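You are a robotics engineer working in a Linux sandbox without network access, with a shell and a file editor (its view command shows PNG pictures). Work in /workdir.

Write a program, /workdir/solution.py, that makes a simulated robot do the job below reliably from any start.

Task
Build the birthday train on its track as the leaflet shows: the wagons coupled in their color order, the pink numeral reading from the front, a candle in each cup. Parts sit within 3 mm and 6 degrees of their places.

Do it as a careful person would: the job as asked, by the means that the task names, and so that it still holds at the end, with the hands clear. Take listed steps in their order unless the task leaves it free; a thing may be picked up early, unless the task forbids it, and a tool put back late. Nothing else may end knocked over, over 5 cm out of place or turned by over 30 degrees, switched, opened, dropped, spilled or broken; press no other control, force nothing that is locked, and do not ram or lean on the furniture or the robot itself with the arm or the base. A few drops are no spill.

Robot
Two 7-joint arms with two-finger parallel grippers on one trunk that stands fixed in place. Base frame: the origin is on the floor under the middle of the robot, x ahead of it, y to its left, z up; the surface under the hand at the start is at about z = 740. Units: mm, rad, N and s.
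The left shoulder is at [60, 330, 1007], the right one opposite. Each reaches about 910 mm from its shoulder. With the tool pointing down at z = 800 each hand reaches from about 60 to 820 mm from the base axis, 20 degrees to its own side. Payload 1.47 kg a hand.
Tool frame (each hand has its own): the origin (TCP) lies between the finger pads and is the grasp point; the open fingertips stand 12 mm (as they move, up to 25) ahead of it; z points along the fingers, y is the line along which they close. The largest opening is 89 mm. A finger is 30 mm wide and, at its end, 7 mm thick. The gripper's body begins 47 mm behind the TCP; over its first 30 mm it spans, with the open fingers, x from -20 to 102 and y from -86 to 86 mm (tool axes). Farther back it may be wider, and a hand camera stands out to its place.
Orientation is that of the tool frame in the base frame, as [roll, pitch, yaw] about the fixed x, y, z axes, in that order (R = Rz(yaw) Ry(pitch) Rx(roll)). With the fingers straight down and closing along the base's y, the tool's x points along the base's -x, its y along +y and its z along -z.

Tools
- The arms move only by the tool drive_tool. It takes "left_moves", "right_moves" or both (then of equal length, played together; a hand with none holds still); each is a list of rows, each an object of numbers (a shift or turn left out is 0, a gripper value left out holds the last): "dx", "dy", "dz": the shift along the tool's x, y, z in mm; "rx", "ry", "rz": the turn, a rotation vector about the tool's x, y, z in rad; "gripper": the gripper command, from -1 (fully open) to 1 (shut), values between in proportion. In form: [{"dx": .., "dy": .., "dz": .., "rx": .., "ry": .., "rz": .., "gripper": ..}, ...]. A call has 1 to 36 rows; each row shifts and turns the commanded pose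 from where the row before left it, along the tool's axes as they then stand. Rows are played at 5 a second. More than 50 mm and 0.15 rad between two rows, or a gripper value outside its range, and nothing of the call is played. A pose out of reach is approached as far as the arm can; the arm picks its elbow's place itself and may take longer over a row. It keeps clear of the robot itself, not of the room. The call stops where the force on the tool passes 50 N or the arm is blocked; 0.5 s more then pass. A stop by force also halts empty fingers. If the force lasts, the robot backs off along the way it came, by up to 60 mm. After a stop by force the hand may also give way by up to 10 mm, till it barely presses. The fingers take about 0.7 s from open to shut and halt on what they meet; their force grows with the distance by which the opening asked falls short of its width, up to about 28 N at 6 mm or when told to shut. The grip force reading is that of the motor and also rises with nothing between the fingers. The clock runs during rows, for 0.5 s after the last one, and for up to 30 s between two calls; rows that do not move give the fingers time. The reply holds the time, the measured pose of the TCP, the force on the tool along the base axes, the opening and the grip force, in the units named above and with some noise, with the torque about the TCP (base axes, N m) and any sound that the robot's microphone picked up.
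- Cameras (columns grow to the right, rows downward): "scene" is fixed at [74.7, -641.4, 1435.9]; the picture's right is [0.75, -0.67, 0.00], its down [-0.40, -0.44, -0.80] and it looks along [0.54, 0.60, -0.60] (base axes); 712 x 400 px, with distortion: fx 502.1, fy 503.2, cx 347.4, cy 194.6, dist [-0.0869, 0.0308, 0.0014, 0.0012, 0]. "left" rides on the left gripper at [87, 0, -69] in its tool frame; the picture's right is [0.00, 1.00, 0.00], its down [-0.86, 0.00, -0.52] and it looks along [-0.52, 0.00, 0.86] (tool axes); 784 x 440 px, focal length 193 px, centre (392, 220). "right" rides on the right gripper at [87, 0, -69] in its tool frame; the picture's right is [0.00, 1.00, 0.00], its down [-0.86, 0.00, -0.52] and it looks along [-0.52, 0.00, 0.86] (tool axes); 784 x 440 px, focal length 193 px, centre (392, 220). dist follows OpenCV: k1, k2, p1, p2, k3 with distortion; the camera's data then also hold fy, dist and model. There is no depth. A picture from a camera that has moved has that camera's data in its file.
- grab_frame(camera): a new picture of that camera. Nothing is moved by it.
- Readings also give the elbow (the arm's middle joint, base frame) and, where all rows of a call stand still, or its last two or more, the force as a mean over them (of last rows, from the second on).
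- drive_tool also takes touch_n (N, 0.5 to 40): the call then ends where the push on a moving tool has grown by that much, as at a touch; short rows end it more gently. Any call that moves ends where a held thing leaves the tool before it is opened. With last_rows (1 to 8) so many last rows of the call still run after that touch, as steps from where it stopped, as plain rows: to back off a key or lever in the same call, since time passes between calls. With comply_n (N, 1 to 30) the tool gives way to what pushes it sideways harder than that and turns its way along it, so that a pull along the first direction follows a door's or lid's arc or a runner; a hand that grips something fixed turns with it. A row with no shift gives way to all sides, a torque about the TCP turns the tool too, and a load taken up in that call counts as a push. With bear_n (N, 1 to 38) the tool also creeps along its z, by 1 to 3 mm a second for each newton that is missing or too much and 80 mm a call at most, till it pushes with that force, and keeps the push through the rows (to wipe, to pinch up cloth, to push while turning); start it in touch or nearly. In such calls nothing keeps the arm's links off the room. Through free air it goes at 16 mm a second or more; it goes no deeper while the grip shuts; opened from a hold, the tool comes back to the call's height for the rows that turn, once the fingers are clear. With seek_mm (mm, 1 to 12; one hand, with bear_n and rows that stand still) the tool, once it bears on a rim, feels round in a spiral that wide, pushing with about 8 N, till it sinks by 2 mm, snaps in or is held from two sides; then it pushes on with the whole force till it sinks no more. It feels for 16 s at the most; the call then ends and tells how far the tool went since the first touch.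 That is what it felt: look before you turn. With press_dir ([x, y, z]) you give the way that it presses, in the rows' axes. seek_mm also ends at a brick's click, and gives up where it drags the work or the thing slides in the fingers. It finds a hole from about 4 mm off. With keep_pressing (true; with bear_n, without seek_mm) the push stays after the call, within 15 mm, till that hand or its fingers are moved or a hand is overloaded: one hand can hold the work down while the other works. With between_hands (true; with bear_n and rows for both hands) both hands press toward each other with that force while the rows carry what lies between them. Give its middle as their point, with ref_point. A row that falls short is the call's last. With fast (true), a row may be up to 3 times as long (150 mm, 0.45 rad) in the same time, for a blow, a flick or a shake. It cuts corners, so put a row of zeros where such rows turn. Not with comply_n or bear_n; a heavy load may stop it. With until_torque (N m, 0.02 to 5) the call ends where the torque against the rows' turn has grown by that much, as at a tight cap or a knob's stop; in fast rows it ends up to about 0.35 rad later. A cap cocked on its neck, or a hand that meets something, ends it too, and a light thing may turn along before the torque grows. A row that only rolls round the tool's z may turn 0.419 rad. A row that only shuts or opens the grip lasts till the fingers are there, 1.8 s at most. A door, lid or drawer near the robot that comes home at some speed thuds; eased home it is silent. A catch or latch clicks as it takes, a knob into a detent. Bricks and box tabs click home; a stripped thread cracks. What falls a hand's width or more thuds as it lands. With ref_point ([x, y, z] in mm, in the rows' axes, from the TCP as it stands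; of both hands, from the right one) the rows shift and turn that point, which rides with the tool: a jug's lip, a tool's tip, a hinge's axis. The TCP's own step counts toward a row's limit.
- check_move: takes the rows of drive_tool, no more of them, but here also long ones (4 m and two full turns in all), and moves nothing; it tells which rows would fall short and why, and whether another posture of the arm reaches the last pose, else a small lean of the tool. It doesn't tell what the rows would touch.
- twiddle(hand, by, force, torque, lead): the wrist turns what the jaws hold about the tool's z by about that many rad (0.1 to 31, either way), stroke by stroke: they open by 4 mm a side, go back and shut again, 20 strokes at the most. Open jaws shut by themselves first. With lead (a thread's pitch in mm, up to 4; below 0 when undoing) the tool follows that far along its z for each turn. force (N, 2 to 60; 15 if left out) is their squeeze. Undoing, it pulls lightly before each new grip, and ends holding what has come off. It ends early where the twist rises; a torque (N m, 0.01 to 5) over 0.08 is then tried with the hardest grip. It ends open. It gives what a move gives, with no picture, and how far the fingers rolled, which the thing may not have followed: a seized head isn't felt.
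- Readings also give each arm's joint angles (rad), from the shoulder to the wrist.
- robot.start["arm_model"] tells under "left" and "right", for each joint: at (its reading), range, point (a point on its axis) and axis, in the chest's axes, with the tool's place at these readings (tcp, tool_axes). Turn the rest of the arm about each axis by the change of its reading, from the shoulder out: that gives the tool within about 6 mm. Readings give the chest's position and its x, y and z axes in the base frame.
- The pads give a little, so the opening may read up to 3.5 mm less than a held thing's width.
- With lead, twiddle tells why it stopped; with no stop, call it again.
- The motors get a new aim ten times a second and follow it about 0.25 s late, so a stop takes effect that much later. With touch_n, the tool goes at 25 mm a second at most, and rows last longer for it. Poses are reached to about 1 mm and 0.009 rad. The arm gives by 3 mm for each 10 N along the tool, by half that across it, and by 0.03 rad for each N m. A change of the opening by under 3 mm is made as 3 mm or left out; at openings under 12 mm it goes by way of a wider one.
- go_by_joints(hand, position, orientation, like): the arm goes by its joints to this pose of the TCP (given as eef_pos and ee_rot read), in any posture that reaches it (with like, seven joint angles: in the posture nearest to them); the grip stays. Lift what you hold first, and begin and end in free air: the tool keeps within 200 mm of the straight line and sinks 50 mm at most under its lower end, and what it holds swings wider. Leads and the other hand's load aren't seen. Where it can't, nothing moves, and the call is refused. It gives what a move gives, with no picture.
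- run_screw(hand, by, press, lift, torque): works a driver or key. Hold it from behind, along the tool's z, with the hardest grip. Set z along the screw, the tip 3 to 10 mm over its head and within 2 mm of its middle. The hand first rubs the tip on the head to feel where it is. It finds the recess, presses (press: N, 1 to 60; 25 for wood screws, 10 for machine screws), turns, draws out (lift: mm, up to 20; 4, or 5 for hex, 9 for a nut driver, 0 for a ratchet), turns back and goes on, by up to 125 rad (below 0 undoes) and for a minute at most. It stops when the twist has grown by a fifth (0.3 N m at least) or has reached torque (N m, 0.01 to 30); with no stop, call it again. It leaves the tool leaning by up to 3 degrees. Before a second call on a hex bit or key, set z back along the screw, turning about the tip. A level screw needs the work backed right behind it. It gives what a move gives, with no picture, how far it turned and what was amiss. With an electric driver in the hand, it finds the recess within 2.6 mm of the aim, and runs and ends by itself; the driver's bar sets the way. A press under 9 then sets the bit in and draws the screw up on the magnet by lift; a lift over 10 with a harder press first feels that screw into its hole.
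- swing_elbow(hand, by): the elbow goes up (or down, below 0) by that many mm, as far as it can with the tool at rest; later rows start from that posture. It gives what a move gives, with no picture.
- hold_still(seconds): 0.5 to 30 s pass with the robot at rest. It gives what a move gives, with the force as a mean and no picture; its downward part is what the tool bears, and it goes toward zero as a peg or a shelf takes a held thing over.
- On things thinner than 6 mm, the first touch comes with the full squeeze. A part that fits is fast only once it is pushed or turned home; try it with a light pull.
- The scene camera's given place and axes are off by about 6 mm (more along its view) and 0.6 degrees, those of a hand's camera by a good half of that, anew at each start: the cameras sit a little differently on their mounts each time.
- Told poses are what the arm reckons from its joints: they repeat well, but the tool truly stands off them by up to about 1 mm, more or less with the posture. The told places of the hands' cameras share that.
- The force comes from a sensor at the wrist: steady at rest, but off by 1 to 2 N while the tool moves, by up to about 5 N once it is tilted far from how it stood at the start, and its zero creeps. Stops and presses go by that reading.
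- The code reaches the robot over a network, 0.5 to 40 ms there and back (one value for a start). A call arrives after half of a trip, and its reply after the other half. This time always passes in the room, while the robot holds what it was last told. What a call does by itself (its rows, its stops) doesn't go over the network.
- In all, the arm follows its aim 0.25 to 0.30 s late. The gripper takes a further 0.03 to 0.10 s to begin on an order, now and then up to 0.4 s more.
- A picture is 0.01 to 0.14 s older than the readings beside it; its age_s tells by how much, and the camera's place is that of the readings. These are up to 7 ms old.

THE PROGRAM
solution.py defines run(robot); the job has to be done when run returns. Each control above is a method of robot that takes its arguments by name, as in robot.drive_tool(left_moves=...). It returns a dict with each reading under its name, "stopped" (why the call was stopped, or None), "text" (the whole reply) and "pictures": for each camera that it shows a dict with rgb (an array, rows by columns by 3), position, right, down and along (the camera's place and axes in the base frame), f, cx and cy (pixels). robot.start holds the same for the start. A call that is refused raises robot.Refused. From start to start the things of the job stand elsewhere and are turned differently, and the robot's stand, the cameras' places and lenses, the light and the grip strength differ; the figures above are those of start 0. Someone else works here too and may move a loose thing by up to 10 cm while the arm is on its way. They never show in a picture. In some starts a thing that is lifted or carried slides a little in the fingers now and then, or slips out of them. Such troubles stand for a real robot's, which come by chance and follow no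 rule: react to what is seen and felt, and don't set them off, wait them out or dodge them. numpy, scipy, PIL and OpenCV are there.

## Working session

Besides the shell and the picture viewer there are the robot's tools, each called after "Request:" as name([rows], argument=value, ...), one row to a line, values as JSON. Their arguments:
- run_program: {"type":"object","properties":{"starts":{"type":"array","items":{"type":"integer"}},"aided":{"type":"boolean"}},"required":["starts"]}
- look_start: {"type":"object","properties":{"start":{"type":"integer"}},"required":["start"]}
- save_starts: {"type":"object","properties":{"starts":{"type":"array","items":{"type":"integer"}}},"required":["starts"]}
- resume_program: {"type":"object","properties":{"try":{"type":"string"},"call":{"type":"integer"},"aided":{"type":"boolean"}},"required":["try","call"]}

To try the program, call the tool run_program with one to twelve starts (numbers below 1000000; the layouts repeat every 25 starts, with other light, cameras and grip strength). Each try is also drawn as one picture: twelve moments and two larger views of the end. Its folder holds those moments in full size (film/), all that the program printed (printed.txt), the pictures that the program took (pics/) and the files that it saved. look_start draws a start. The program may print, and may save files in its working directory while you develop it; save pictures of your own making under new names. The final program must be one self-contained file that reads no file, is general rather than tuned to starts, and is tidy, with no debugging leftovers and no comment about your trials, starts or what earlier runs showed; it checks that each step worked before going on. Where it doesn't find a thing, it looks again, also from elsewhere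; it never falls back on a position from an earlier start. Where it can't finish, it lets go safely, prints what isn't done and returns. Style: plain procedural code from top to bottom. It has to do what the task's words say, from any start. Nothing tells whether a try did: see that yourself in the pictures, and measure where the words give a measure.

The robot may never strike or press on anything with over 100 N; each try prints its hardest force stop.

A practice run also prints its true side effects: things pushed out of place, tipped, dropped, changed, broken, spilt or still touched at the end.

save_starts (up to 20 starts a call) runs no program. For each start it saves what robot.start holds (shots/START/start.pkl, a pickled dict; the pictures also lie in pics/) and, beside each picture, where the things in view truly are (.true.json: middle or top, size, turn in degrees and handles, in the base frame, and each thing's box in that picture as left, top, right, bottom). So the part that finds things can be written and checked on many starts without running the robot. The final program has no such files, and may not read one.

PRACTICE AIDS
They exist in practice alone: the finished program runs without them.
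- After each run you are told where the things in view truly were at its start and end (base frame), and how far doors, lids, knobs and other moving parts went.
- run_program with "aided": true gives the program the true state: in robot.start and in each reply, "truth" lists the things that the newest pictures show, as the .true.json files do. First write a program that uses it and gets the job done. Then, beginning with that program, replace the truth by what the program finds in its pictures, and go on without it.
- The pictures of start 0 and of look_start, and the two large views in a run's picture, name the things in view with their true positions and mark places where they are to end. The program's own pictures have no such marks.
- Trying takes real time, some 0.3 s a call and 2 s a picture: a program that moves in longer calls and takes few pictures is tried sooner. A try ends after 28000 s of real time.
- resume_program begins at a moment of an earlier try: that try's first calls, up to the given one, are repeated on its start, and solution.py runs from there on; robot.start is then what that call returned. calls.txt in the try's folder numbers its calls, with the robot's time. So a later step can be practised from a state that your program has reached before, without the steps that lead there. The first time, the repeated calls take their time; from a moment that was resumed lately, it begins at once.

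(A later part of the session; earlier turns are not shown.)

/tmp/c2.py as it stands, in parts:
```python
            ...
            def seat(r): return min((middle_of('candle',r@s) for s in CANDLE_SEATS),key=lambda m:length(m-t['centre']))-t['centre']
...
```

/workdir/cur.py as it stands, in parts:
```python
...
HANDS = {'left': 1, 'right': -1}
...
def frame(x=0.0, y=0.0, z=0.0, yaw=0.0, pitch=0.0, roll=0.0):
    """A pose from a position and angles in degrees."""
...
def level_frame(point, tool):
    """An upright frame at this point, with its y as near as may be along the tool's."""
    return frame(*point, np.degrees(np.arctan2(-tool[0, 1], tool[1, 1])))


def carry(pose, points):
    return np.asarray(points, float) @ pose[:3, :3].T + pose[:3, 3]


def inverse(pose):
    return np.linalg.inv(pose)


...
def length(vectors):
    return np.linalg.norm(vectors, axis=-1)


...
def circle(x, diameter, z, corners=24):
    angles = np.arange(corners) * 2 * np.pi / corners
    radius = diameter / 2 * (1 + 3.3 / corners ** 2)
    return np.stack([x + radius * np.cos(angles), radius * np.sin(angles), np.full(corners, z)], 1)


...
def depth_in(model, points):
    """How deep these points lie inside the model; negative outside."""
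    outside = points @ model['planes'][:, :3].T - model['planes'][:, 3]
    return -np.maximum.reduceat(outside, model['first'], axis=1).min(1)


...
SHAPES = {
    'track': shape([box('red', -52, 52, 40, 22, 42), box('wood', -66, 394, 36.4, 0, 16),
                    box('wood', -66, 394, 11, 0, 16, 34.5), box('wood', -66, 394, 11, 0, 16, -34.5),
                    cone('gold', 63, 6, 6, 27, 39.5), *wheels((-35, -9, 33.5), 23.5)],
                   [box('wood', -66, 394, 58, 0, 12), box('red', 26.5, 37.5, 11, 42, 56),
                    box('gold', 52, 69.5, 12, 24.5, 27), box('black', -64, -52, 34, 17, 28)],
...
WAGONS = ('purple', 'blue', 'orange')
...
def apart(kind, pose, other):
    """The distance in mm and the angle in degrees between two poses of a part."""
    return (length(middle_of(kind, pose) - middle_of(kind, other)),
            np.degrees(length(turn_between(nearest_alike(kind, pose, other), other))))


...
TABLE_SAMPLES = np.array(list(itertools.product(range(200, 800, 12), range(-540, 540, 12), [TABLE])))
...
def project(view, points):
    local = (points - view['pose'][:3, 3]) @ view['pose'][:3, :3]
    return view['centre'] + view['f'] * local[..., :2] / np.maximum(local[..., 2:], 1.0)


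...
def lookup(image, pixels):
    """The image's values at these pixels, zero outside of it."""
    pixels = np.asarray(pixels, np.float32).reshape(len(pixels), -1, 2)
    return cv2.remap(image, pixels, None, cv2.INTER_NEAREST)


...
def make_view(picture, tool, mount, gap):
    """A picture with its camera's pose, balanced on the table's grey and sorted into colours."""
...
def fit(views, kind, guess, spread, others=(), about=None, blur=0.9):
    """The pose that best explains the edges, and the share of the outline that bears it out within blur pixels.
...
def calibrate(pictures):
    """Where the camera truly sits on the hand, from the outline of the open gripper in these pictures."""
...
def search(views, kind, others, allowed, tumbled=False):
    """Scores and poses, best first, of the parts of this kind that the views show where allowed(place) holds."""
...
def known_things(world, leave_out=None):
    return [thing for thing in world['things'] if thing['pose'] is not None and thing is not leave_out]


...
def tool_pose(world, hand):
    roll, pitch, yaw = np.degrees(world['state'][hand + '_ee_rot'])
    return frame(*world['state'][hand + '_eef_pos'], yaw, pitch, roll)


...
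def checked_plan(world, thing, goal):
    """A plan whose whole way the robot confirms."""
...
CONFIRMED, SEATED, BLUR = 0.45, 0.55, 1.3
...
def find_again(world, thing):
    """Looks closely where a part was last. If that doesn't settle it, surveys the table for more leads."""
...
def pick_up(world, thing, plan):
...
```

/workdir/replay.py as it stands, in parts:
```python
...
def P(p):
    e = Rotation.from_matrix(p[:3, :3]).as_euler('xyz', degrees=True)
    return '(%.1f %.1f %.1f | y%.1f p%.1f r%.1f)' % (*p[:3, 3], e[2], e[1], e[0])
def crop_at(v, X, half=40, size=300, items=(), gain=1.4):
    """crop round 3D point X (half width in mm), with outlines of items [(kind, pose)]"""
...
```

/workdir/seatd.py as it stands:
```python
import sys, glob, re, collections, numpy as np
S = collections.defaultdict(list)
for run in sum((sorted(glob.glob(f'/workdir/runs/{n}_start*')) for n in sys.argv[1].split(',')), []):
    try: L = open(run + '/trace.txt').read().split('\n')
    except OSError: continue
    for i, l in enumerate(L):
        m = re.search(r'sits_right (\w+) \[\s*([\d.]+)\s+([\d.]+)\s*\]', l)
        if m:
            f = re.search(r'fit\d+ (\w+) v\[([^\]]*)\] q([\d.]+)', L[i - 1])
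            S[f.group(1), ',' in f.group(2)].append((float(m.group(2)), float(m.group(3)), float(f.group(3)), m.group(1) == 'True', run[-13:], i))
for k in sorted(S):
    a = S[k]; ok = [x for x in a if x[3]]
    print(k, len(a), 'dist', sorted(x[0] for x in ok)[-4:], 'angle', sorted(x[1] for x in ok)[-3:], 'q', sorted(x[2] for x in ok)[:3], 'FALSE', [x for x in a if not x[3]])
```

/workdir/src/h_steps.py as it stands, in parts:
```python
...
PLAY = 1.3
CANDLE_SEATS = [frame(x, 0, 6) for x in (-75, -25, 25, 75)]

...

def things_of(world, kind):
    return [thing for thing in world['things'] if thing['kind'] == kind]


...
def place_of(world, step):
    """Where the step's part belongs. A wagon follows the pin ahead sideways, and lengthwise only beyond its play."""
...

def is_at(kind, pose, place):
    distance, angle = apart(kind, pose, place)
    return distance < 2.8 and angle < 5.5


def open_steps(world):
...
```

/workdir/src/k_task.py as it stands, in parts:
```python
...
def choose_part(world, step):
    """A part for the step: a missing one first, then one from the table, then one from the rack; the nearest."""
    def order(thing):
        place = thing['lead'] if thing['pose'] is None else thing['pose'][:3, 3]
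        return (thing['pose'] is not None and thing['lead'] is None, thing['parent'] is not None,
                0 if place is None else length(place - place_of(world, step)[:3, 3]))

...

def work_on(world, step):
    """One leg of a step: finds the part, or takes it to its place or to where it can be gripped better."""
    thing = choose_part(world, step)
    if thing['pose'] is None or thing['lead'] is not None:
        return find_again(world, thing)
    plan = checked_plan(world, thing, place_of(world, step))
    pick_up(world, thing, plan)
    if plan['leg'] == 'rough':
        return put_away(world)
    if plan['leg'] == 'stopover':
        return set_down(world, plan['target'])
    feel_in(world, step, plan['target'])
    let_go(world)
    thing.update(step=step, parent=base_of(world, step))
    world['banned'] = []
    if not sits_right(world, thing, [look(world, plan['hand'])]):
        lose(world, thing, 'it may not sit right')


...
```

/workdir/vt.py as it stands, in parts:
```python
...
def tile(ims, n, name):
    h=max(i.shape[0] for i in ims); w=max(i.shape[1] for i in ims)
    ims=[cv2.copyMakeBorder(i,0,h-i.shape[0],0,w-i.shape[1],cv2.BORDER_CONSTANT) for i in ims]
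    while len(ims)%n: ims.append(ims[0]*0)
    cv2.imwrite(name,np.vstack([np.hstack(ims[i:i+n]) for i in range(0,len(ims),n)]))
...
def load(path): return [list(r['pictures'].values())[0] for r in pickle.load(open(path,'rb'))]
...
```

View /workdir/runs/029_start2006/film.png

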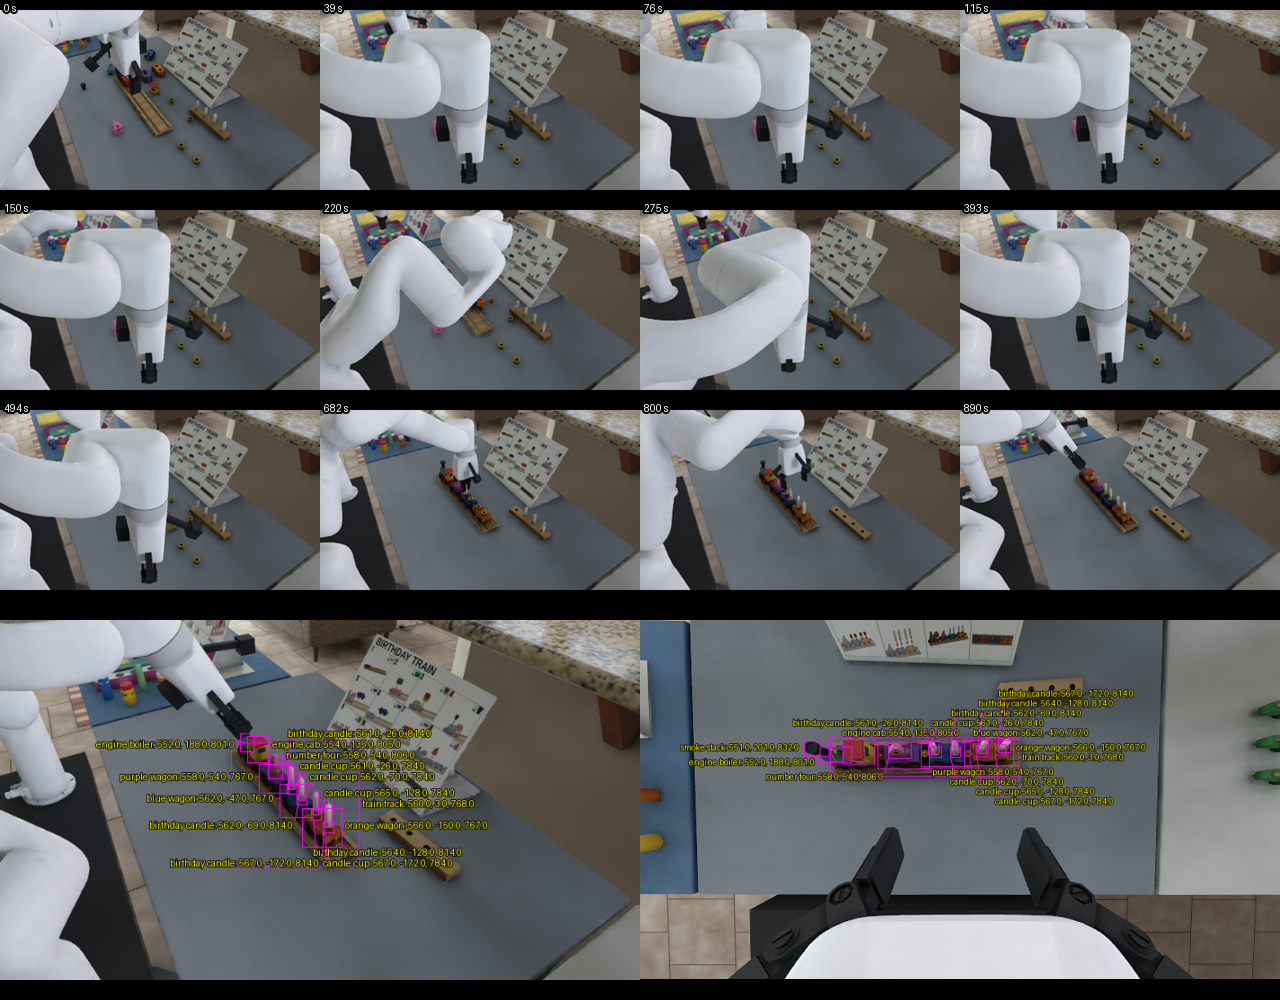

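```bash
cd /workdir && cat runs/029_start2006/printed.txt; cat > t_2006.py <<'EOF'
import pickle, json, glob, os
from replay import *
from PIL import Image
start = pickle.load(open('shots/2006/start.pkl', 'rb'))
def cam(d): 
    m = np.eye(4); m[:3, :3] = np.column_stack([d['right'], d['down'], d['along']]); m[:3, 3] = d['position']
    u, _, v = np.linalg.svd(m[:3, :3]); m[:3, :3] = u @ v
    return m
told = {h: inverse(tool_pose(dict(state=start), h)) @ cam(start['pictures'][h]) for h in HANDS}
def pic(name):
    d = json.load(open(f'runs/029_start2006/pics/{name}.json')); d['rgb'] = np.array(Image.open(f'runs/029_start2006/pics/{name}.png').convert('RGB')); return d
names = sorted((os.path.basename(f)[:-4] for f in glob.glob('runs/029_start2006/pics/*.png') if 'scene' not in f), key=lambda n: int(n.split('_')[0]))[2:]
mount = {h: calibrate([pic(n) for n in [n for n in names if h in n][:4]])[0] for h in HANDS}
def view(name, gap=89):
    h = name.split('_')[1]; d = pic(name); return make_view(d, cam(d) @ inverse(told[h]), mount[h], gap)
if __name__ == '__main__':
    for n in names[8:95]:
        v = view(n); print(n, P(v['tool']))
EOF
OMP_NUM_THREADS=1 python3 t_2006.py; cat vt.py; python3 -c "
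import json;print([ (t['name'],t['centre'],t['yaw']) for t in json.load(open(__import__('glob').glob('/workdir/shots/2006/pics/*scene.true.json')[0])) if 'track' in t['name'] or 'four' in t['name']])"
```

```text
orange wagon: it slipped out of the fingers
numeral: its place is not as expected
numeral: it was moved
numeral: it was moved
numeral: it was moved
The train is built.
034_left (510.0 297.1 827.0 | y-116.1 p-0.0 r-180.0)
037_left (511.0 298.1 780.3 | y-116.6 p-0.1 r180.0)
041_left (542.1 183.8 838.3 | y-91.5 p0.1 r-180.0)
043_left (542.4 185.5 828.0 | y-90.8 p0.0 r-179.9)
049_left (543.0 185.6 859.7 | y-90.8 p0.0 r-179.9)
054_left (632.2 20.8 841.1 | y-48.4 p0.1 r179.9)
058_left (632.7 22.0 796.9 | y-47.7 p-0.0 r179.9)
062_left (542.5 134.1 867.9 | y-90.7 p-0.2 r179.8)
064_left (541.1 133.3 859.1 | y-90.7 p0.3 r180.0)
070_left (541.4 133.9 884.1 | y-90.7 p0.9 r179.9)
075_left (334.3 222.4 829.0 | y-13.6 p-0.1 r179.8)
078_left (336.3 222.2 783.2 | y-14.1 p0.4 r180.0)
082_left (543.3 201.4 885.8 | y-91.0 p0.2 r179.9)
084_left (544.0 202.1 875.1 | y-91.0 p-0.2 r179.6)
090_left (543.7 201.5 904.5 | y-91.0 p-0.2 r179.6)
094_left (654.4 157.1 829.2 | y-98.9 p-0.1 r179.8)
098_left (655.2 157.3 784.8 | y-98.9 p-0.1 r179.8)
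101_left (541.2 51.9 823.2 | y-90.8 p-0.0 r179.9)
104_left (540.0 52.2 813.2 | y-91.3 p-0.3 r-179.7)
109_left (540.2 52.0 842.6 | y-90.8 p-0.2 r-179.7)
114_left (790.4 350.4 828.5 | y47.3 p-9.8 r179.8)
117_left (791.1 349.8 785.2 | y47.3 p-9.7 r179.9)
121_left (539.6 -52.5 823.4 | y-90.7 p-9.9 r179.8)
123_left (539.3 -52.5 814.0 | y-90.7 p-9.9 r179.8)
128_left (538.8 -52.0 843.2 | y-90.8 p-10.6 r179.9)
133_left (740.8 165.4 829.1 | y-94.9 p-0.1 r179.8)
136_left (741.7 166.7 784.5 | y-94.9 p-0.1 r179.8)
147_right (583.9 -77.4 901.2 | y-84.4 p-12.0 r179.8)
150_right (584.5 -77.6 900.8 | y25.6 p-11.9 r179.7)
152_right (584.5 -76.9 900.8 | y135.8 p-12.0 r180.0)
157_right (608.0 -56.6 834.9 | y93.8 p-0.0 r-160.7)
160_right (608.1 -57.0 792.8 | y93.3 p-1.1 r-159.1)
165_right (536.9 -152.7 823.8 | y88.8 p-0.1 r-179.9)
167_right (536.2 -152.2 814.4 | y88.8 p-0.1 r-179.9)
172_right (536.3 -152.5 845.3 | y89.4 p-0.3 r-179.5)
177_right (371.8 -128.9 839.7 | y-7.3 p-0.1 r179.9)
180_right (372.9 -129.4 794.8 | y-7.6 p0.1 r179.7)
184_right (538.8 50.2 850.7 | y89.0 p0.6 r-179.4)
189_right (362.7 75.0 835.1 | y90.1 p-0.5 r179.4)
200_left (542.1 116.0 900.0 | y86.0 p-11.8 r-179.8)
203_left (542.7 116.1 900.2 | y-23.8 p-11.9 r-179.9)
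205_left (542.1 115.8 899.9 | y-133.8 p-11.9 r179.9)
211_right (563.7 -101.0 900.6 | y-85.6 p-12.0 r179.6)
213_right (563.8 -101.1 901.1 | y24.3 p-11.7 r-179.9)
215_right (564.3 -100.7 900.9 | y134.3 p-12.0 r180.0)
222_left (359.2 79.5 902.0 | y70.4 p-11.6 r179.6)
225_left (360.2 80.1 901.9 | y-39.7 p-12.2 r179.8)
228_left (360.3 79.9 901.6 | y-149.8 p-12.0 r179.8)
233_left (358.8 110.5 819.3 | y89.9 p14.9 r-179.5)
237_left (359.2 111.4 784.1 | y90.2 p13.6 r179.6)
241_left (359.1 106.3 899.9 | y73.1 p-11.9 r-179.9)
243_left (359.7 106.5 900.3 | y-36.5 p-11.9 r179.7)
245_left (359.9 105.7 900.8 | y-146.5 p-11.8 r179.8)
250_left (359.6 111.3 816.5 | y-89.9 p-14.6 r179.1)
253_left (359.8 111.5 776.1 | y-90.2 p-22.5 r178.4)
257_left (362.2 99.5 900.1 | y-147.2 p-12.1 r180.0)
259_left (361.9 100.0 900.0 | y-37.5 p-12.2 r179.7)
262_left (361.5 99.6 900.2 | y72.5 p-12.1 r179.8)
266_left (358.8 111.3 816.8 | y90.1 p15.5 r-179.6)
269_left (359.6 111.2 783.6 | y89.9 p14.7 r179.3)
273_left (359.2 106.2 900.3 | y73.5 p-11.9 r179.6)
276_left (359.1 106.0 900.7 | y-36.7 p-11.8 r179.9)
278_left (359.0 105.4 900.2 | y-146.7 p-11.9 r179.9)
283_left (359.1 110.8 818.5 | y89.8 p15.3 r-179.5)
287_left (359.6 112.0 785.1 | y90.0 p12.9 r179.7)
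291_left (372.1 101.8 793.1 | y60.0 p-20.0 r179.9)
299_left (372.6 101.5 899.7 | y74.0 p-12.2 r-179.7)
301_left (373.0 101.8 900.2 | y-35.8 p-11.8 r179.8)
304_left (372.3 101.8 900.5 | y-145.8 p-12.1 r179.9)
308_left (383.3 120.4 818.6 | y-119.0 p-54.6 r179.1)
311_left (383.9 121.0 772.9 | y-119.5 p-54.6 r179.0)
314_left (557.6 41.1 850.2 | y-86.4 p35.4 r179.7)
316_left (559.4 41.7 839.3 | y-86.6 p34.9 r179.2)
337_left (559.6 41.9 840.0 | y-86.2 p34.9 r179.4)
358_left (559.0 41.1 872.6 | y-86.3 p34.6 r179.5)
364_right (663.9 -86.4 821.3 | y135.2 p0.3 r179.9)
367_right (662.5 -85.9 776.5 | y135.2 p0.3 r179.9)
372_right (560.6 -25.9 834.3 | y-88.7 p0.2 r179.9)
374_right (562.0 -26.7 824.5 | y-89.4 p0.2 r179.9)
379_right (561.2 -27.5 855.6 | y-89.4 p0.2 r179.9)
383_right (665.4 -229.8 820.4 | y13.9 p0.1 r179.9)
386_right (665.7 -229.1 776.1 | y14.4 p0.0 r179.9)
389_right (563.0 -72.2 831.5 | y-88.7 p-0.1 r-179.9)
391_right (562.4 -71.6 822.0 | y-89.2 p-0.1 r-179.9)
402_right (562.1 -71.9 851.3 | y-89.2 p0.3 r179.8)
406_right (551.9 -322.5 820.9 | y-14.6 p0.1 r-180.0)
409_right (552.0 -323.3 775.9 | y-14.1 p0.1 r-180.0)
import cv2, numpy as np, pickle
def tile(ims, n, name):
    h=max(i.shape[0] for i in ims); w=max(i.shape[1] for i in ims)
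    ims=[cv2.copyMakeBorder(i,0,h-i.shape[0],0,w-i.shape[1],cv2.BORDER_CONSTANT) for i in ims]
    while len(ims)%n: ims.append(ims[0]*0)
    cv2.imwrite(name,np.vstack([np.hstack(ims[i:i+n]) for i in range(0,len(ims),n)]))
def bgr(p): return np.ascontiguousarray(p['rgb'][:,:,::-1])
def proj(p, X):
    d=np.asarray(X,float)-p['position']
    z=d@p['along']
    return np.stack([p['cx']+p['f']*(d@p['right'])/z, p['cy']+p['f']*(d@p['down'])/z],-1)
def ortho(p, o, u, v, w, h, s):
    "plane view centred on o; u to the right, v up; w,h in mm; s px/mm"
    a,b=np.meshgrid((np.arange(int(w*s))+.5)/s-w/2, h/2-(np.arange(int(h*s))+.5)/s)
    X=np.array(o,float)+a[...,None]*np.array(u,float)+b[...,None]*np.array(v,float)
    q=proj(p,X).astype(np.float32)-0.5
    return cv2.remap(bgr(p),q[...,0],q[...,1],cv2.INTER_CUBIC)
def crop(p, X, w, h, s, flip=True):
    c=proj(p,X)
    M=np.array([[s,0,w*s/2-s*c[0]],[0,s,h*s/2-s*c[1]]])
    im=cv2.warpAffine(bgr(p),M,(int(w*s),int(h*s)),flags=cv2.INTER_CUBIC)
    return im[::-1,::-1].copy() if flip else im
def load(path): return [list(r['pictures'].values())[0] for r in pickle.load(open(path,'rb'))]
def grid(im, w, h, s, step=10):
    im=im.copy(); ov=im.copy()
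    for a in range(-int(w/2)//step*step, int(w/2)+1, step):
        x=int(round((a+w/2)*s)); cv2.line(ov,(x,0),(x,im.shape[0]),(255,255,255),1)
    for b in range(-int(h/2)//step*step, int(h/2)+1, step):
        y=int(round((h/2-b)*s)); cv2.line(ov,(0,y),(im.shape[1],y),(255,255,255),1)
    im=cv2.addWeighted(im,.7,ov,.3,0)
    for a in range(-int(w/2)//step*step, int(w/2)+1, step):
        cv2.putText(im,str(a),(int((a+w/2)*s)+2,12),0,.38,(0,255,255),1)
    for b in range(-int(h/2)//step*step, int(h/2)+1, step):
        cv2.putText(im,str(b),(2,int((h/2-b)*s)-2),0,.38,(0,255,255),1)
    return im
def og(p,o,u,v,w,h,s): return grid(ortho(p,o,u,v,w,h,s),w,h,s)
def dirn(d): return np.array([np.cos(np.radians(d)),np.sin(np.radians(d)),0])Traceback (most recent call last):
  File "<string>", line 2, in <module>
    import json;print([ (t['name'],t['centre'],t['yaw']) for t in json.load(open(__import__('glob').glob('/workdir/shots/2006/pics/*scene.true.json')[0])) if 'track' in t['name'] or 'four' in t['name']])
                                                                                                                                                                         ~^^^^^^^^
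TypeError: string indices must be integers, not 'str'
```

```bash
cd /workdir && cat > t_2006b.py <<'EOF'
from t_2006 import *
ims = []
for n, X in (('172_right', (537,-150,770)), ('180_right', (373,-129,770)), ('184_right', (540,50,790)), ('189_right', (362,75,790)), ('222_left', (360,105,750)), ('225_left', (360,105,750)), ('233_left', (360,105,750)), ('237_left', (360,105,750)),
             ('250_left', (360,105,750)), ('253_left', (360,105,750)), ('287_left', (360,105,750)), ('291_left', (370,105,780)), ('299_left', (370,105,750)), ('311_left', (380,120,760)), ('316_left', (558,52,790)), ('358_left', (558,52,790))):
    im = crop_at(view(n), X, 70, 300); cv2.putText(im, n, (4, 14), 0, .5, (0, 255, 255), 1); ims.append(im)
tile(ims, 4, 'view/t2006.png')
EOF
OMP_NUM_THREADS=1 python3 t_2006b.py
```

```text
(no output)
```

View /workdir/view/t2006.png

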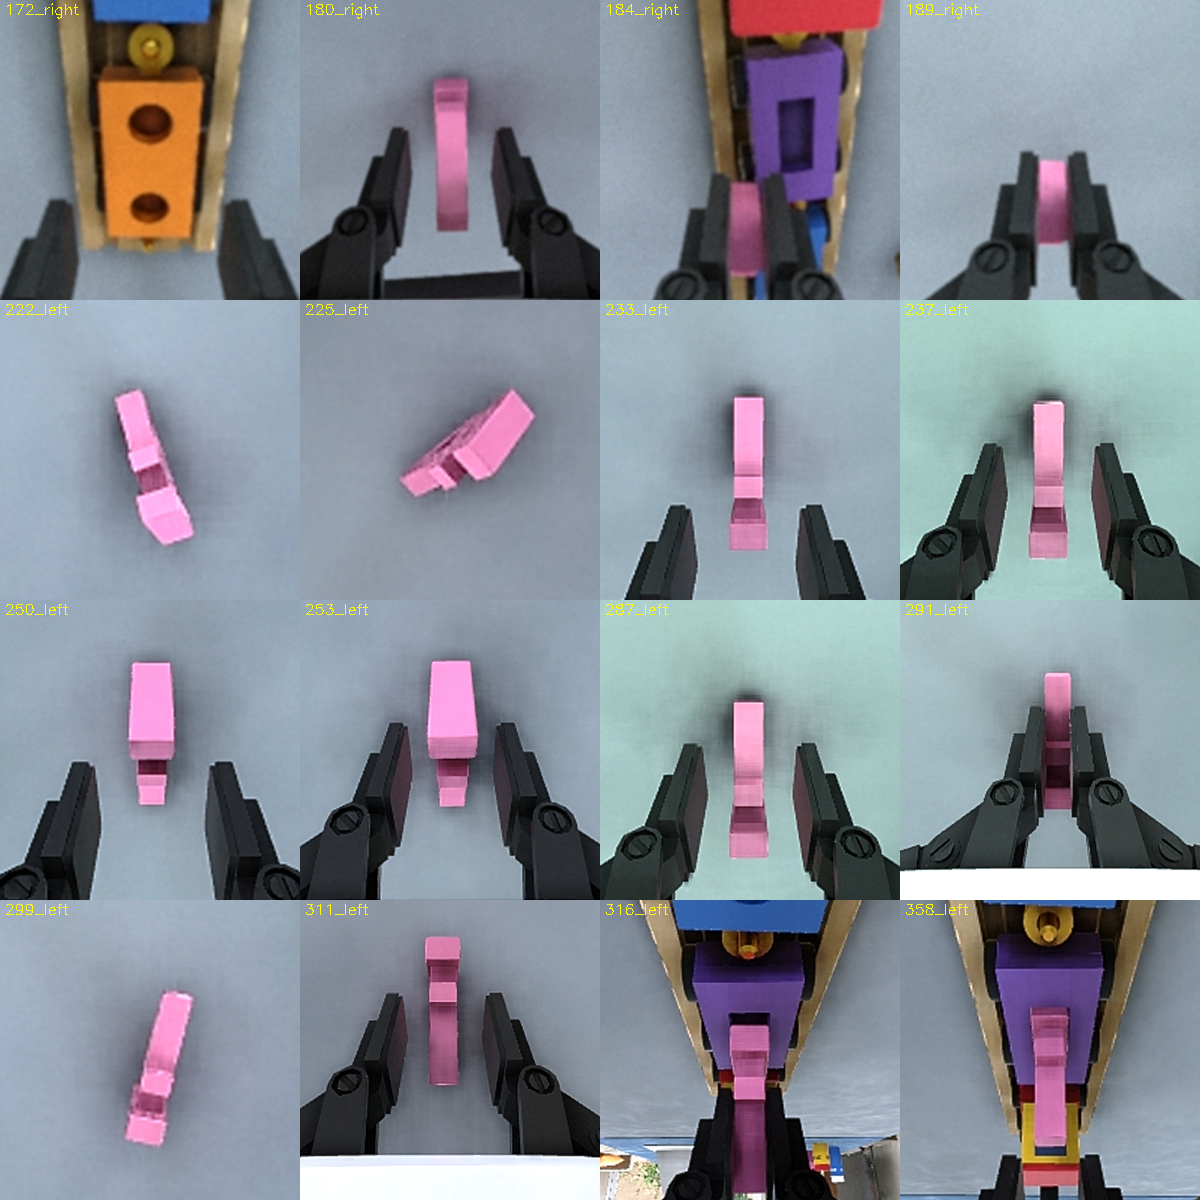

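```bash
cd /workdir && cat > t_2006c.py <<'EOF'
from t_2006 import *
ims = []
for n in ('233_left', '237_left', '253_left', '269_left', '287_left', '311_left'):
    v = view(n, 38); raw = pic(n)['rgb']
    px = project(v, TABLE_SAMPLES); ok = lookup(v['open'], px)[:, 0] > 0
    local = (TABLE_SAMPLES - v['pose'][:3, 3]) @ v['pose'][:3, 2]
    print(n, ok.sum(), 'behind', (ok & (local < 1)).sum(), np.median(lookup(raw, px[ok])[:, 0], 0))
    im = np.ascontiguousarray(raw[:, :, ::-1])
    for q in px[ok]: cv2.circle(im, tuple(np.rint(q).astype(int)), 0, (0, 255, 0), 1)
    ims.append(cv2.resize(im, None, fx=0.8, fy=0.8, interpolation=cv2.INTER_AREA))
tile(ims, 2, 'view/t2006.png')
EOF
OMP_NUM_THREADS=1 python3 t_2006c.py
```

```text
233_left 1767 behind 0 [ 93.  97. 100.]
237_left 1288 behind 0 [ 93.  94. 100.]
253_left 701 behind 0 [ 95.  99. 100.]
269_left 1358 behind 0 [ 97.  99. 105.]
287_left 1251 behind 0 [91. 92. 97.]
311_left 1672 behind 0 [ 94. 100. 102.]
```

View /workdir/view/t2006.png

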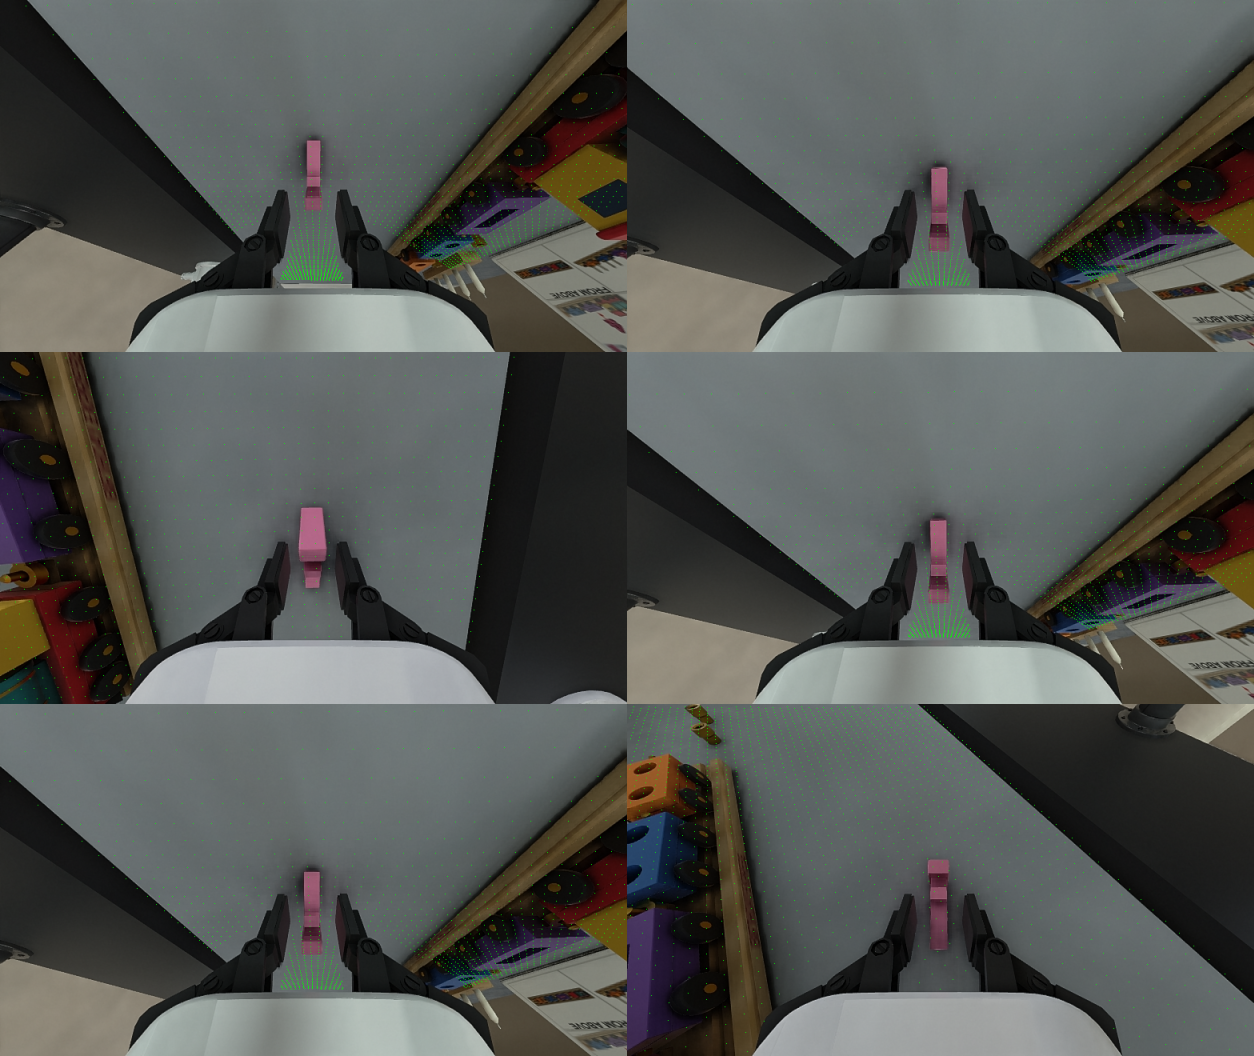

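```bash
cd /workdir && python3 seatd.py 026,028,031 | cut -c1-150; grep -n "sits_right True \[[0-9. ]* [34]\.[0-9]\]" -B1 runs/0{19,2*}_start*/trace.txt | cut -c1-220; grep -n "fit[0-9]* cup v\[[0-9]*, .* q0\.5" runs/02*_start*/trace.txt | cut -c1-200 | head -20
```

```text
('blue', False) 21 dist [0.8, 0.9, 1.1, 1.2] angle [0.8, 0.9, 0.9] q [0.89, 0.92, 0.93] FALSE []
('blue', True) 25 dist [1.7, 1.9, 2.1, 2.3] angle [1.2, 1.3, 1.7] q [0.84, 0.87, 0.87] FALSE []
('boiler', False) 21 dist [1.5, 1.7, 1.7, 1.8] angle [1.3, 1.5, 1.5] q [0.77, 0.86, 0.86] FALSE []
('boiler', True) 25 dist [1.0, 1.0, 1.0, 1.2] angle [1.1, 1.1, 1.3] q [0.64, 0.71, 0.76] FALSE []
('cab', False) 21 dist [0.8, 0.8, 1.1, 1.2] angle [1.8, 2.0, 2.1] q [0.68, 0.8, 0.85] FALSE []
('cab', True) 25 dist [1.2, 1.3, 1.4, 1.4] angle [1.0, 1.4, 2.4] q [0.8, 0.82, 0.87] FALSE []
('candle', False) 84 dist [1.6, 1.8, 2.1, 2.2] angle [1.4, 1.5, 1.6] q [0.93, 0.96, 0.96] FALSE []
('candle', True) 100 dist [0.9, 0.9, 0.9, 0.9] angle [0.6, 0.6, 0.7] q [0.89, 0.97, 0.97] FALSE []
('cup', False) 84 dist [1.0, 1.0, 1.1, 1.2] angle [1.1, 1.1, 1.1] q [0.71, 0.71, 0.72] FALSE []
('cup', True) 100 dist [1.1, 1.1, 1.2, 1.3] angle [1.0, 1.1, 1.2] q [0.71, 0.71, 0.71] FALSE []
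('numeral', False) 21 dist [0.7, 0.7, 0.8, 0.9] angle [1.2, 1.4, 1.6] q [0.92, 0.94, 0.95] FALSE []
('numeral', True) 25 dist [0.7, 0.7, 0.7, 0.8] angle [0.7, 0.7, 0.8] q [0.93, 0.94, 0.94] FALSE []
('orange', False) 21 dist [1.2, 1.2, 1.5, 1.5] angle [0.7, 0.7, 1.4] q [0.89, 0.89, 0.94] FALSE []
('orange', True) 25 dist [1.7, 1.9, 1.9, 2.5] angle [1.1, 1.3, 1.4] q [0.78, 0.86, 0.87] FALSE []
('purple', False) 21 dist [0.8, 0.9, 0.9, 1.0] angle [0.6, 0.8, 0.9] q [0.88, 0.91, 0.93] FALSE []
('purple', True) 25 dist [1.2, 1.2, 1.3, 1.4] angle [1.9, 2.7, 3.1] q [0.87, 0.88, 0.88] FALSE []
('stack', False) 21 dist [0.7, 0.7, 0.8, 1.2] angle [0.6, 0.7, 0.8] q [0.93, 0.93, 0.93] FALSE []
('stack', True) 25 dist [0.8, 0.8, 0.9, 1.0] angle [0.6, 0.7, 1.0] q [0.94, 0.95, 0.96] FALSE []
runs/022_start54/trace.txt-901-  501.5     fit284 purple v[84, 85, 86] q0.75 (529.6 151.3 750.9 | y-99.5 p-0.8 r-4.2) moved(-1.6 -1.1 -0.1) 4.4deg TRUE err(-1.1 0.4 -1.2) yaw -99.0
runs/022_start54/trace.txt:902:  501.5   sits_right True [1.2 4.4] [0.2s]
--
runs/026_start104/trace.txt-925-  508.5     fit290 purple v[87, 88, 89] q0.88 (530.0 152.1 750.5 | y-99.4 p-1.2 r-2.8) moved(-1.0 -0.6 -0.6) 3.1deg TRUE err(-1.0 0.4 -1.7) yaw -99.0
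runs/026_start104/trace.txt:926:  508.5   sits_right True [0.8 3.1] [0.2s]
runs/021_start52/trace.txt:654:  414.9     fit183 cup v[60, 61, 62] q0.58 (486.5 75.8 777.4 | y-92.4 p0.8 r-0.2) moved(0.1 -1.3 -0.1) 0.0deg TRUE err(0.5 -2.3 3.4) yaw 67.0
runs/021_start52/trace.txt:844:  545.6     fit259 cup v[77, 78, 79] q0.59 (486.2 75.7 776.9 | y-91.8 p0.5 r-0.4) moved(0.4 -0.5 0.2) 0.1deg TRUE err(0.3 -2.4 2.9) yaw 67.0
runs/022_start54/trace.txt:958:  517.3     fit319 cup v[87, 88, 89] q0.59 (497.0 -72.0 772.5 | y-83.0 p-0.3 r0.4) moved(-0.0 -0.1 0.0) 0.0deg TRUE err(-0.1 -0.9 -1.5) yaw 180.0
runs/022_start56/trace.txt:1262:  702.8     fit359 cup v[99, 100, 101] q0.57 (539.4 -68.8 774.0 | y-91.1 p0.1 r-0.0) moved(-0.2 -0.4 0.0) 0.1deg TRUE err(1.4 0.2 -0.0) yaw -23.0
runs/022_start56/trace.txt:1265:  702.8     fit362 cup v[99, 100, 101] q0.55 (539.4 -68.9 774.0 | y-91.1 p0.1 r-0.0) moved(-0.0 -0.1 0.0) 0.0deg TRUE err(1.4 0.1 0.0) yaw -23.0
runs/022_start56/trace.txt:1432:  805.8     fit430 cup v[115, 116, 117] q0.55 (539.3 -25.6 774.2 | y-91.4 p0.3 r0.2) moved(-0.8 0.5 0.4) 0.4deg TRUE err(0.3 -0.7 0.2) yaw -174.0
runs/022_start56/trace.txt:1448:  805.8     fit442 cup v[115, 116, 117] q0.53 (539.4 -25.6 774.0 | y-91.4 p0.2 r0.2) moved(0.0 0.1 0.1) 0.0deg TRUE err(0.3 -0.6 -0.0) yaw -174.0
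runs/022_start57/trace.txt:900:  487.7     fit291 cup v[86, 87, 88] q0.56 (483.5 -63.6 773.2 | y-80.7 p0.5 r-0.0) moved(-0.4 0.8 0.2) 0.4deg TRUE err(-1.5 0.3 -0.8) yaw 107.0
runs/022_start57/trace.txt:916:  487.7     fit303 cup v[86, 87, 88] q0.56 (483.4 -63.4 773.0 | y-80.7 p0.5 r-0.0) moved(-0.0 0.2 0.0) 0.0deg TRUE err(-1.6 0.5 -1.0) yaw 107.0
runs/023_start56/trace.txt:109:  898.2     fit34 cup v[11, 12, 13] q0.58 (539.4 -25.2 773.9 | y-91.4 p0.7 r0.3) moved(-0.1 0.1 0.1) 0.0deg TRUE err(0.4 -0.3 -0.1) yaw -174.0
runs/025_start56/trace.txt:1018:  568.5     fit337 cup v[92, 93, 94] q0.59 (539.9 -26.6 774.1 | y-90.5 p0.4 r0.6) moved(-0.2 0.4 0.4) 0.7deg TRUE err(0.8 -0.7 0.1) yaw 171.0
runs/025_start56/trace.txt:1034:  568.5     fit349 cup v[92, 93, 94] q0.58 (539.9 -26.6 773.9 | y-90.5 p0.3 r0.5) moved(-0.1 0.0 0.1) 0.0deg TRUE err(0.8 -0.7 -0.1) yaw 171.0
runs/025_start76/trace.txt:900:  514.6     fit296 cup v[89, 90, 91] q0.56 (501.5 -54.9 773.3 | y-78.6 p0.2 r-0.1) moved(-0.3 -0.2 0.1) 0.2deg TRUE err(0.5 1.1 -0.7) yaw 125.0
runs/025_start95/trace.txt:860:  460.1     fit291 cup v[86, 87, 88] q0.57 (535.5 70.6 773.6 | y-73.8 p0.8 r-0.4) moved(-0.2 -0.2 0.1) 0.9deg TRUE err(-0.4 1.5 -0.4) yaw -80.0
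runs/025_start95/trace.txt:965:  531.9     fit337 cup v[92, 93, 94] q0.57 (535.5 70.1 773.2 | y-74.0 p0.7 r-0.1) moved(-0.0 -0.3 0.3) 0.8deg TRUE err(-0.4 0.9 -0.8) yaw -80.0
runs/025_start95/trace.txt:981:  531.9     fit349 cup v[92, 93, 94] q0.59 (535.5 70.1 772.9 | y-74.0 p0.7 r-0.1) moved(-0.0 0.0 0.1) 0.0deg TRUE err(-0.4 1.0 -1.1) yaw -80.0
```

```bash
cd /workdir && python3 - <<'EOF'
import re
def sub(path, old, new):
    s = open(path).read(); assert s.count(old) == 1, (path, old); open(path, 'w').write(s.replace(old, new))
sub('src/h_steps.py', '''def is_at(kind, pose, place):
    distance, angle = apart(kind, pose, place)
''', '''def is_at(kind, pose, place):
    """Whether a part is in its seat. A wagon may have rolled from there as far as its coupling lets it."""
    rolled = np.clip((inverse(place) @ pose)[0, 3], -2 * PLAY, 2 * PLAY) if kind in WAGONS else 0
    distance, angle = apart(kind, pose, place @ frame(rolled))
''')
sub('src/h_steps.py', '''CANDLE_SEATS = [''', '''# What may stand on a part, or hang on its pin.
BURDENS = {'boiler': ('stack',), 'purple': ('numeral', 'blue'), 'blue': ('cup', 'orange'), 'orange': ('cup',),
           'cup': ('candle',)}
CANDLE_SEATS = [''')
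sub('src/h_steps.py', '''def things_of(world, kind):''', '''def in_doubt(thing):
    return thing['pose'] is None or thing['lead'] is not None


def things_of(world, kind):''')
sub('src/k_task.py', '''        return (thing['pose'] is not None and thing['lead'] is None, thing['parent'] is not None,
''', '''        return (not in_doubt(thing), thing['parent'] is not None,
''')
sub('src/k_task.py', '''def work_on(world, step):
    """One leg of a step: finds the part, or takes it to its place or to where it can be gripped better."""
    thing = choose_part(world, step)
    if thing['pose'] is None or thing['lead'] is not None:
        return find_again(world, thing)
    plan = checked_plan(world, thing, place_of(world, step))
    pick_up(world, thing, plan)
    if plan['leg'] == 'rough':
''', '''def topmost(world, thing):
    """What has to come off a part, or to be looked for near it, before it can be lifted; or else the part itself."""
    for other in known_things(world):
        if other['kind'] in BURDENS.get(thing['kind'], ()) and not in_doubt(thing):
            foot = carry(inverse(thing['pose']) @ other['pose'], [(-51 * (other['kind'] in WAGONS), 0, 0)])
            if depth_in(SHAPES[thing['kind']], foot + [0, 0, 21 if other['kind'] in WAGONS else 3])[0] > (-110 if in_doubt(other) else -2):
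                return topmost(world, other)
    return thing


def work_on(world, step):
    """One leg of a step: finds the part, frees it, or takes it to its place or to where it can be gripped better."""
    wanted = choose_part(world, step)
    thing = topmost(world, wanted)
    if in_doubt(thing):
        return find_again(world, thing)
    plan = checked_plan(world, thing, place_of(world, step) if thing is wanted else thing['pose'])
    pick_up(world, thing, plan)
    if plan['leg'] == 'rough' or thing is not wanted:
''')
sub('src/k_task.py', '''            foot = carry(inverse(thing['pose']) @ other['pose'], [(-51 * (other['kind'] in WAGONS), 0, 0)])
            if depth_in(SHAPES[thing['kind']], foot + [0, 0, 21 if other['kind'] in WAGONS else 3])[0] > (-110 if in_doubt(other) else -2):
''', '''            foot = carry(other['pose'], [(-51, 0, 21) if other['kind'] in WAGONS else (0, 0, 3)])
            gap = -depth_in(SHAPES[thing['kind']], carry(inverse(thing['pose']), foot))[0]
            if gap < (110 if in_doubt(other) else 2):
''')
EOF
sed -n 28,75p src/k_task.py
cat > t_2006d.py <<'EOF'
from t_2006 import *
import time
for names, close in ((('222_left', '225_left', '228_left'), (('233_left', 38), ('237_left', 38))), (('241_left', '243_left', '245_left'), (('250_left', 38), ('253_left', 38))), (('257_left', '259_left', '262_left'), (('266_left', 38), ('269_left', 38)))):
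    views = [view(n) for n in names]
    ok = lambda p: length((p - [360, 100, 0])[:2]) < 100
    for tumbled in (False, True):
        r = search(views, 'numeral', [], ok, tumbled); print(tumbled, [(round(s, 2), P(p)) for s, p in r])
        for s, pose in r[:1]:
            for (n, gap), spread in zip(close, ((2.5, 2.5, 1, 3, 3, 3), (2, 2, 0.3, 2, 2, 2))):
                v = view(n, gap); new, q = fit([v], 'numeral', pose, spread, [], level_frame(pose[:3, 3], v['tool']), BLUR)
                print('     ', n, 'q%.2f' % q, P(new), np.round(apart('numeral', new, pose), 1), 'lowest %.1f' % carry(new, SHAPES['numeral']['points'])[:, 2].min()); pose = new
EOF
OMP_NUM_THREADS=1 python3 t_2006d.py
```

```text
        sightings.append(track['pose'])
    track['pose'] = track['pose'] @ frame(np.clip((inverse(sightings[1]) @ sightings[0])[0, 3] / 2, -1, 1))
    world['train_in_doubt'] = False


def choose_part(world, step):
    """A part for the step: a missing one first, then one from the table, then one from the rack; the nearest."""
    def order(thing):
        place = thing['lead'] if thing['pose'] is None else thing['pose'][:3, 3]
        return (not in_doubt(thing), thing['parent'] is not None,
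                0 if place is None else length(place - place_of(world, step)[:3, 3]))

    return min((thing for thing in things_of(world, step['kind']) if thing['step'] is None), key=order)


def topmost(world, thing):
    """What has to come off a part, or to be looked for near it, before it can be lifted; or else the part itself."""
    for other in known_things(world):
        if other['kind'] in BURDENS.get(thing['kind'], ()) and not in_doubt(thing):
            foot = carry(other['pose'], [(-51, 0, 21) if other['kind'] in WAGONS else (0, 0, 3)])
            gap = -depth_in(SHAPES[thing['kind']], carry(inverse(thing['pose']), foot))[0]
            if gap < (110 if in_doubt(other) else 2):
                return topmost(world, other)
    return thing


def work_on(world, step):
    """One leg of a step: finds the part, frees it, or takes it to its place or to where it can be gripped better."""
    wanted = choose_part(world, step)
    thing = topmost(world, wanted)
    if in_doubt(thing):
        return find_again(world, thing)
    plan = checked_plan(world, thing, place_of(world, step) if thing is wanted else thing['pose'])
    pick_up(world, thing, plan)
    if plan['leg'] == 'rough' or thing is not wanted:
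        return put_away(world)
    if plan['leg'] == 'stopover':
        return set_down(world, plan['target'])
    feel_in(world, step, plan['target'])
    let_go(world)
    thing.update(step=step, parent=base_of(world, step))
    world['banned'] = []
    if not sits_right(world, thing, [look(world, plan['hand'])]):
        lose(world, thing, 'it may not sit right')


def recover(world):
    """Gets both hands empty and up after a setback."""
False [(np.float64(0.71), '(358.3 65.8 759.7 | y-108.0 p86.4 r162.9)')]
      233_left q0.92 (358.6 66.4 760.2 | y-93.9 p86.4 r176.9) [0.7 0.9] lowest 738.2
      237_left q0.91 (358.3 66.8 760.2 | y-92.4 p86.4 r178.7) [0.4 0.4] lowest 738.2
True [(np.float64(0.75), '(358.9 73.9 777.2 | y-91.1 p55.0 r178.9)')]
      233_left q0.98 (359.0 75.8 776.4 | y-91.0 p54.9 r179.5) [2.1 0.5] lowest 729.1
      237_left q0.89 (358.8 76.3 776.3 | y-89.8 p54.1 r-179.1) [0.5 1.1] lowest 728.3
False [(np.float64(0.71), '(359.0 64.5 760.9 | y-97.2 p85.3 r173.2)')]
      250_left q0.74 (359.3 66.5 760.3 | y-72.7 p87.1 r-162.4) [2.1 2.4] lowest 738.6
      253_left q0.63 (359.1 65.3 760.3 | y-70.2 p85.5 r-159.8) [1.4 1.6] lowest 737.8
True [(np.float64(0.77), '(359.1 74.1 776.9 | y-91.1 p55.7 r178.7)')]
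      250_left q1.00 (359.2 74.5 776.0 | y-90.9 p56.2 r179.6) [1.  0.9] lowest 729.8
      253_left q0.99 (359.1 74.1 775.9 | y-90.9 p55.5 r179.6) [0.8 0.7] lowest 729.1
False [(np.float64(0.69), '(358.3 64.7 760.3 | y-106.8 p86.0 r164.3)')]
      266_left q0.98 (358.9 66.5 761.4 | y-90.5 p84.9 r-179.7) [2.  1.7] lowest 738.7
      269_left q0.89 (358.0 67.5 761.4 | y-82.7 p84.9 r-171.4) [1.1 0.9] lowest 738.6
True [(np.float64(0.75), '(358.9 74.1 777.0 | y-91.1 p54.6 r179.0)')]
      266_left q0.98 (359.0 75.0 776.1 | y-90.3 p54.0 r-179.6) [1.4 1.1] lowest 728.1
      269_left q0.92 (358.7 75.5 775.9 | y-91.2 p53.7 r179.6) [0.7 0.6] lowest 727.7
```

```bash
cd /workdir && cat > t_2006e.py <<'EOF'
from t_2006 import *
ims = []
names = ('222_left', '225_left', '228_left', '257_left', '259_left', '262_left', '299_left', '301_left')
A = frame(358.9, 73.9, 777.2, -91.1, 55, 178.9)
for n in names:
    v = view(n); X = (360, 105, 755) if n < '290' else (372, 103, 755)
    ims.append(crop_at(v, X, 50, 300)); ims.append(crop_at(v, X, 50, 300, [('numeral', A)] if n < '290' else []))
tile(ims, 4, 'view/t2006.png')
EOF
OMP_NUM_THREADS=1 python3 t_2006e.py
```

```text
(no output)
```

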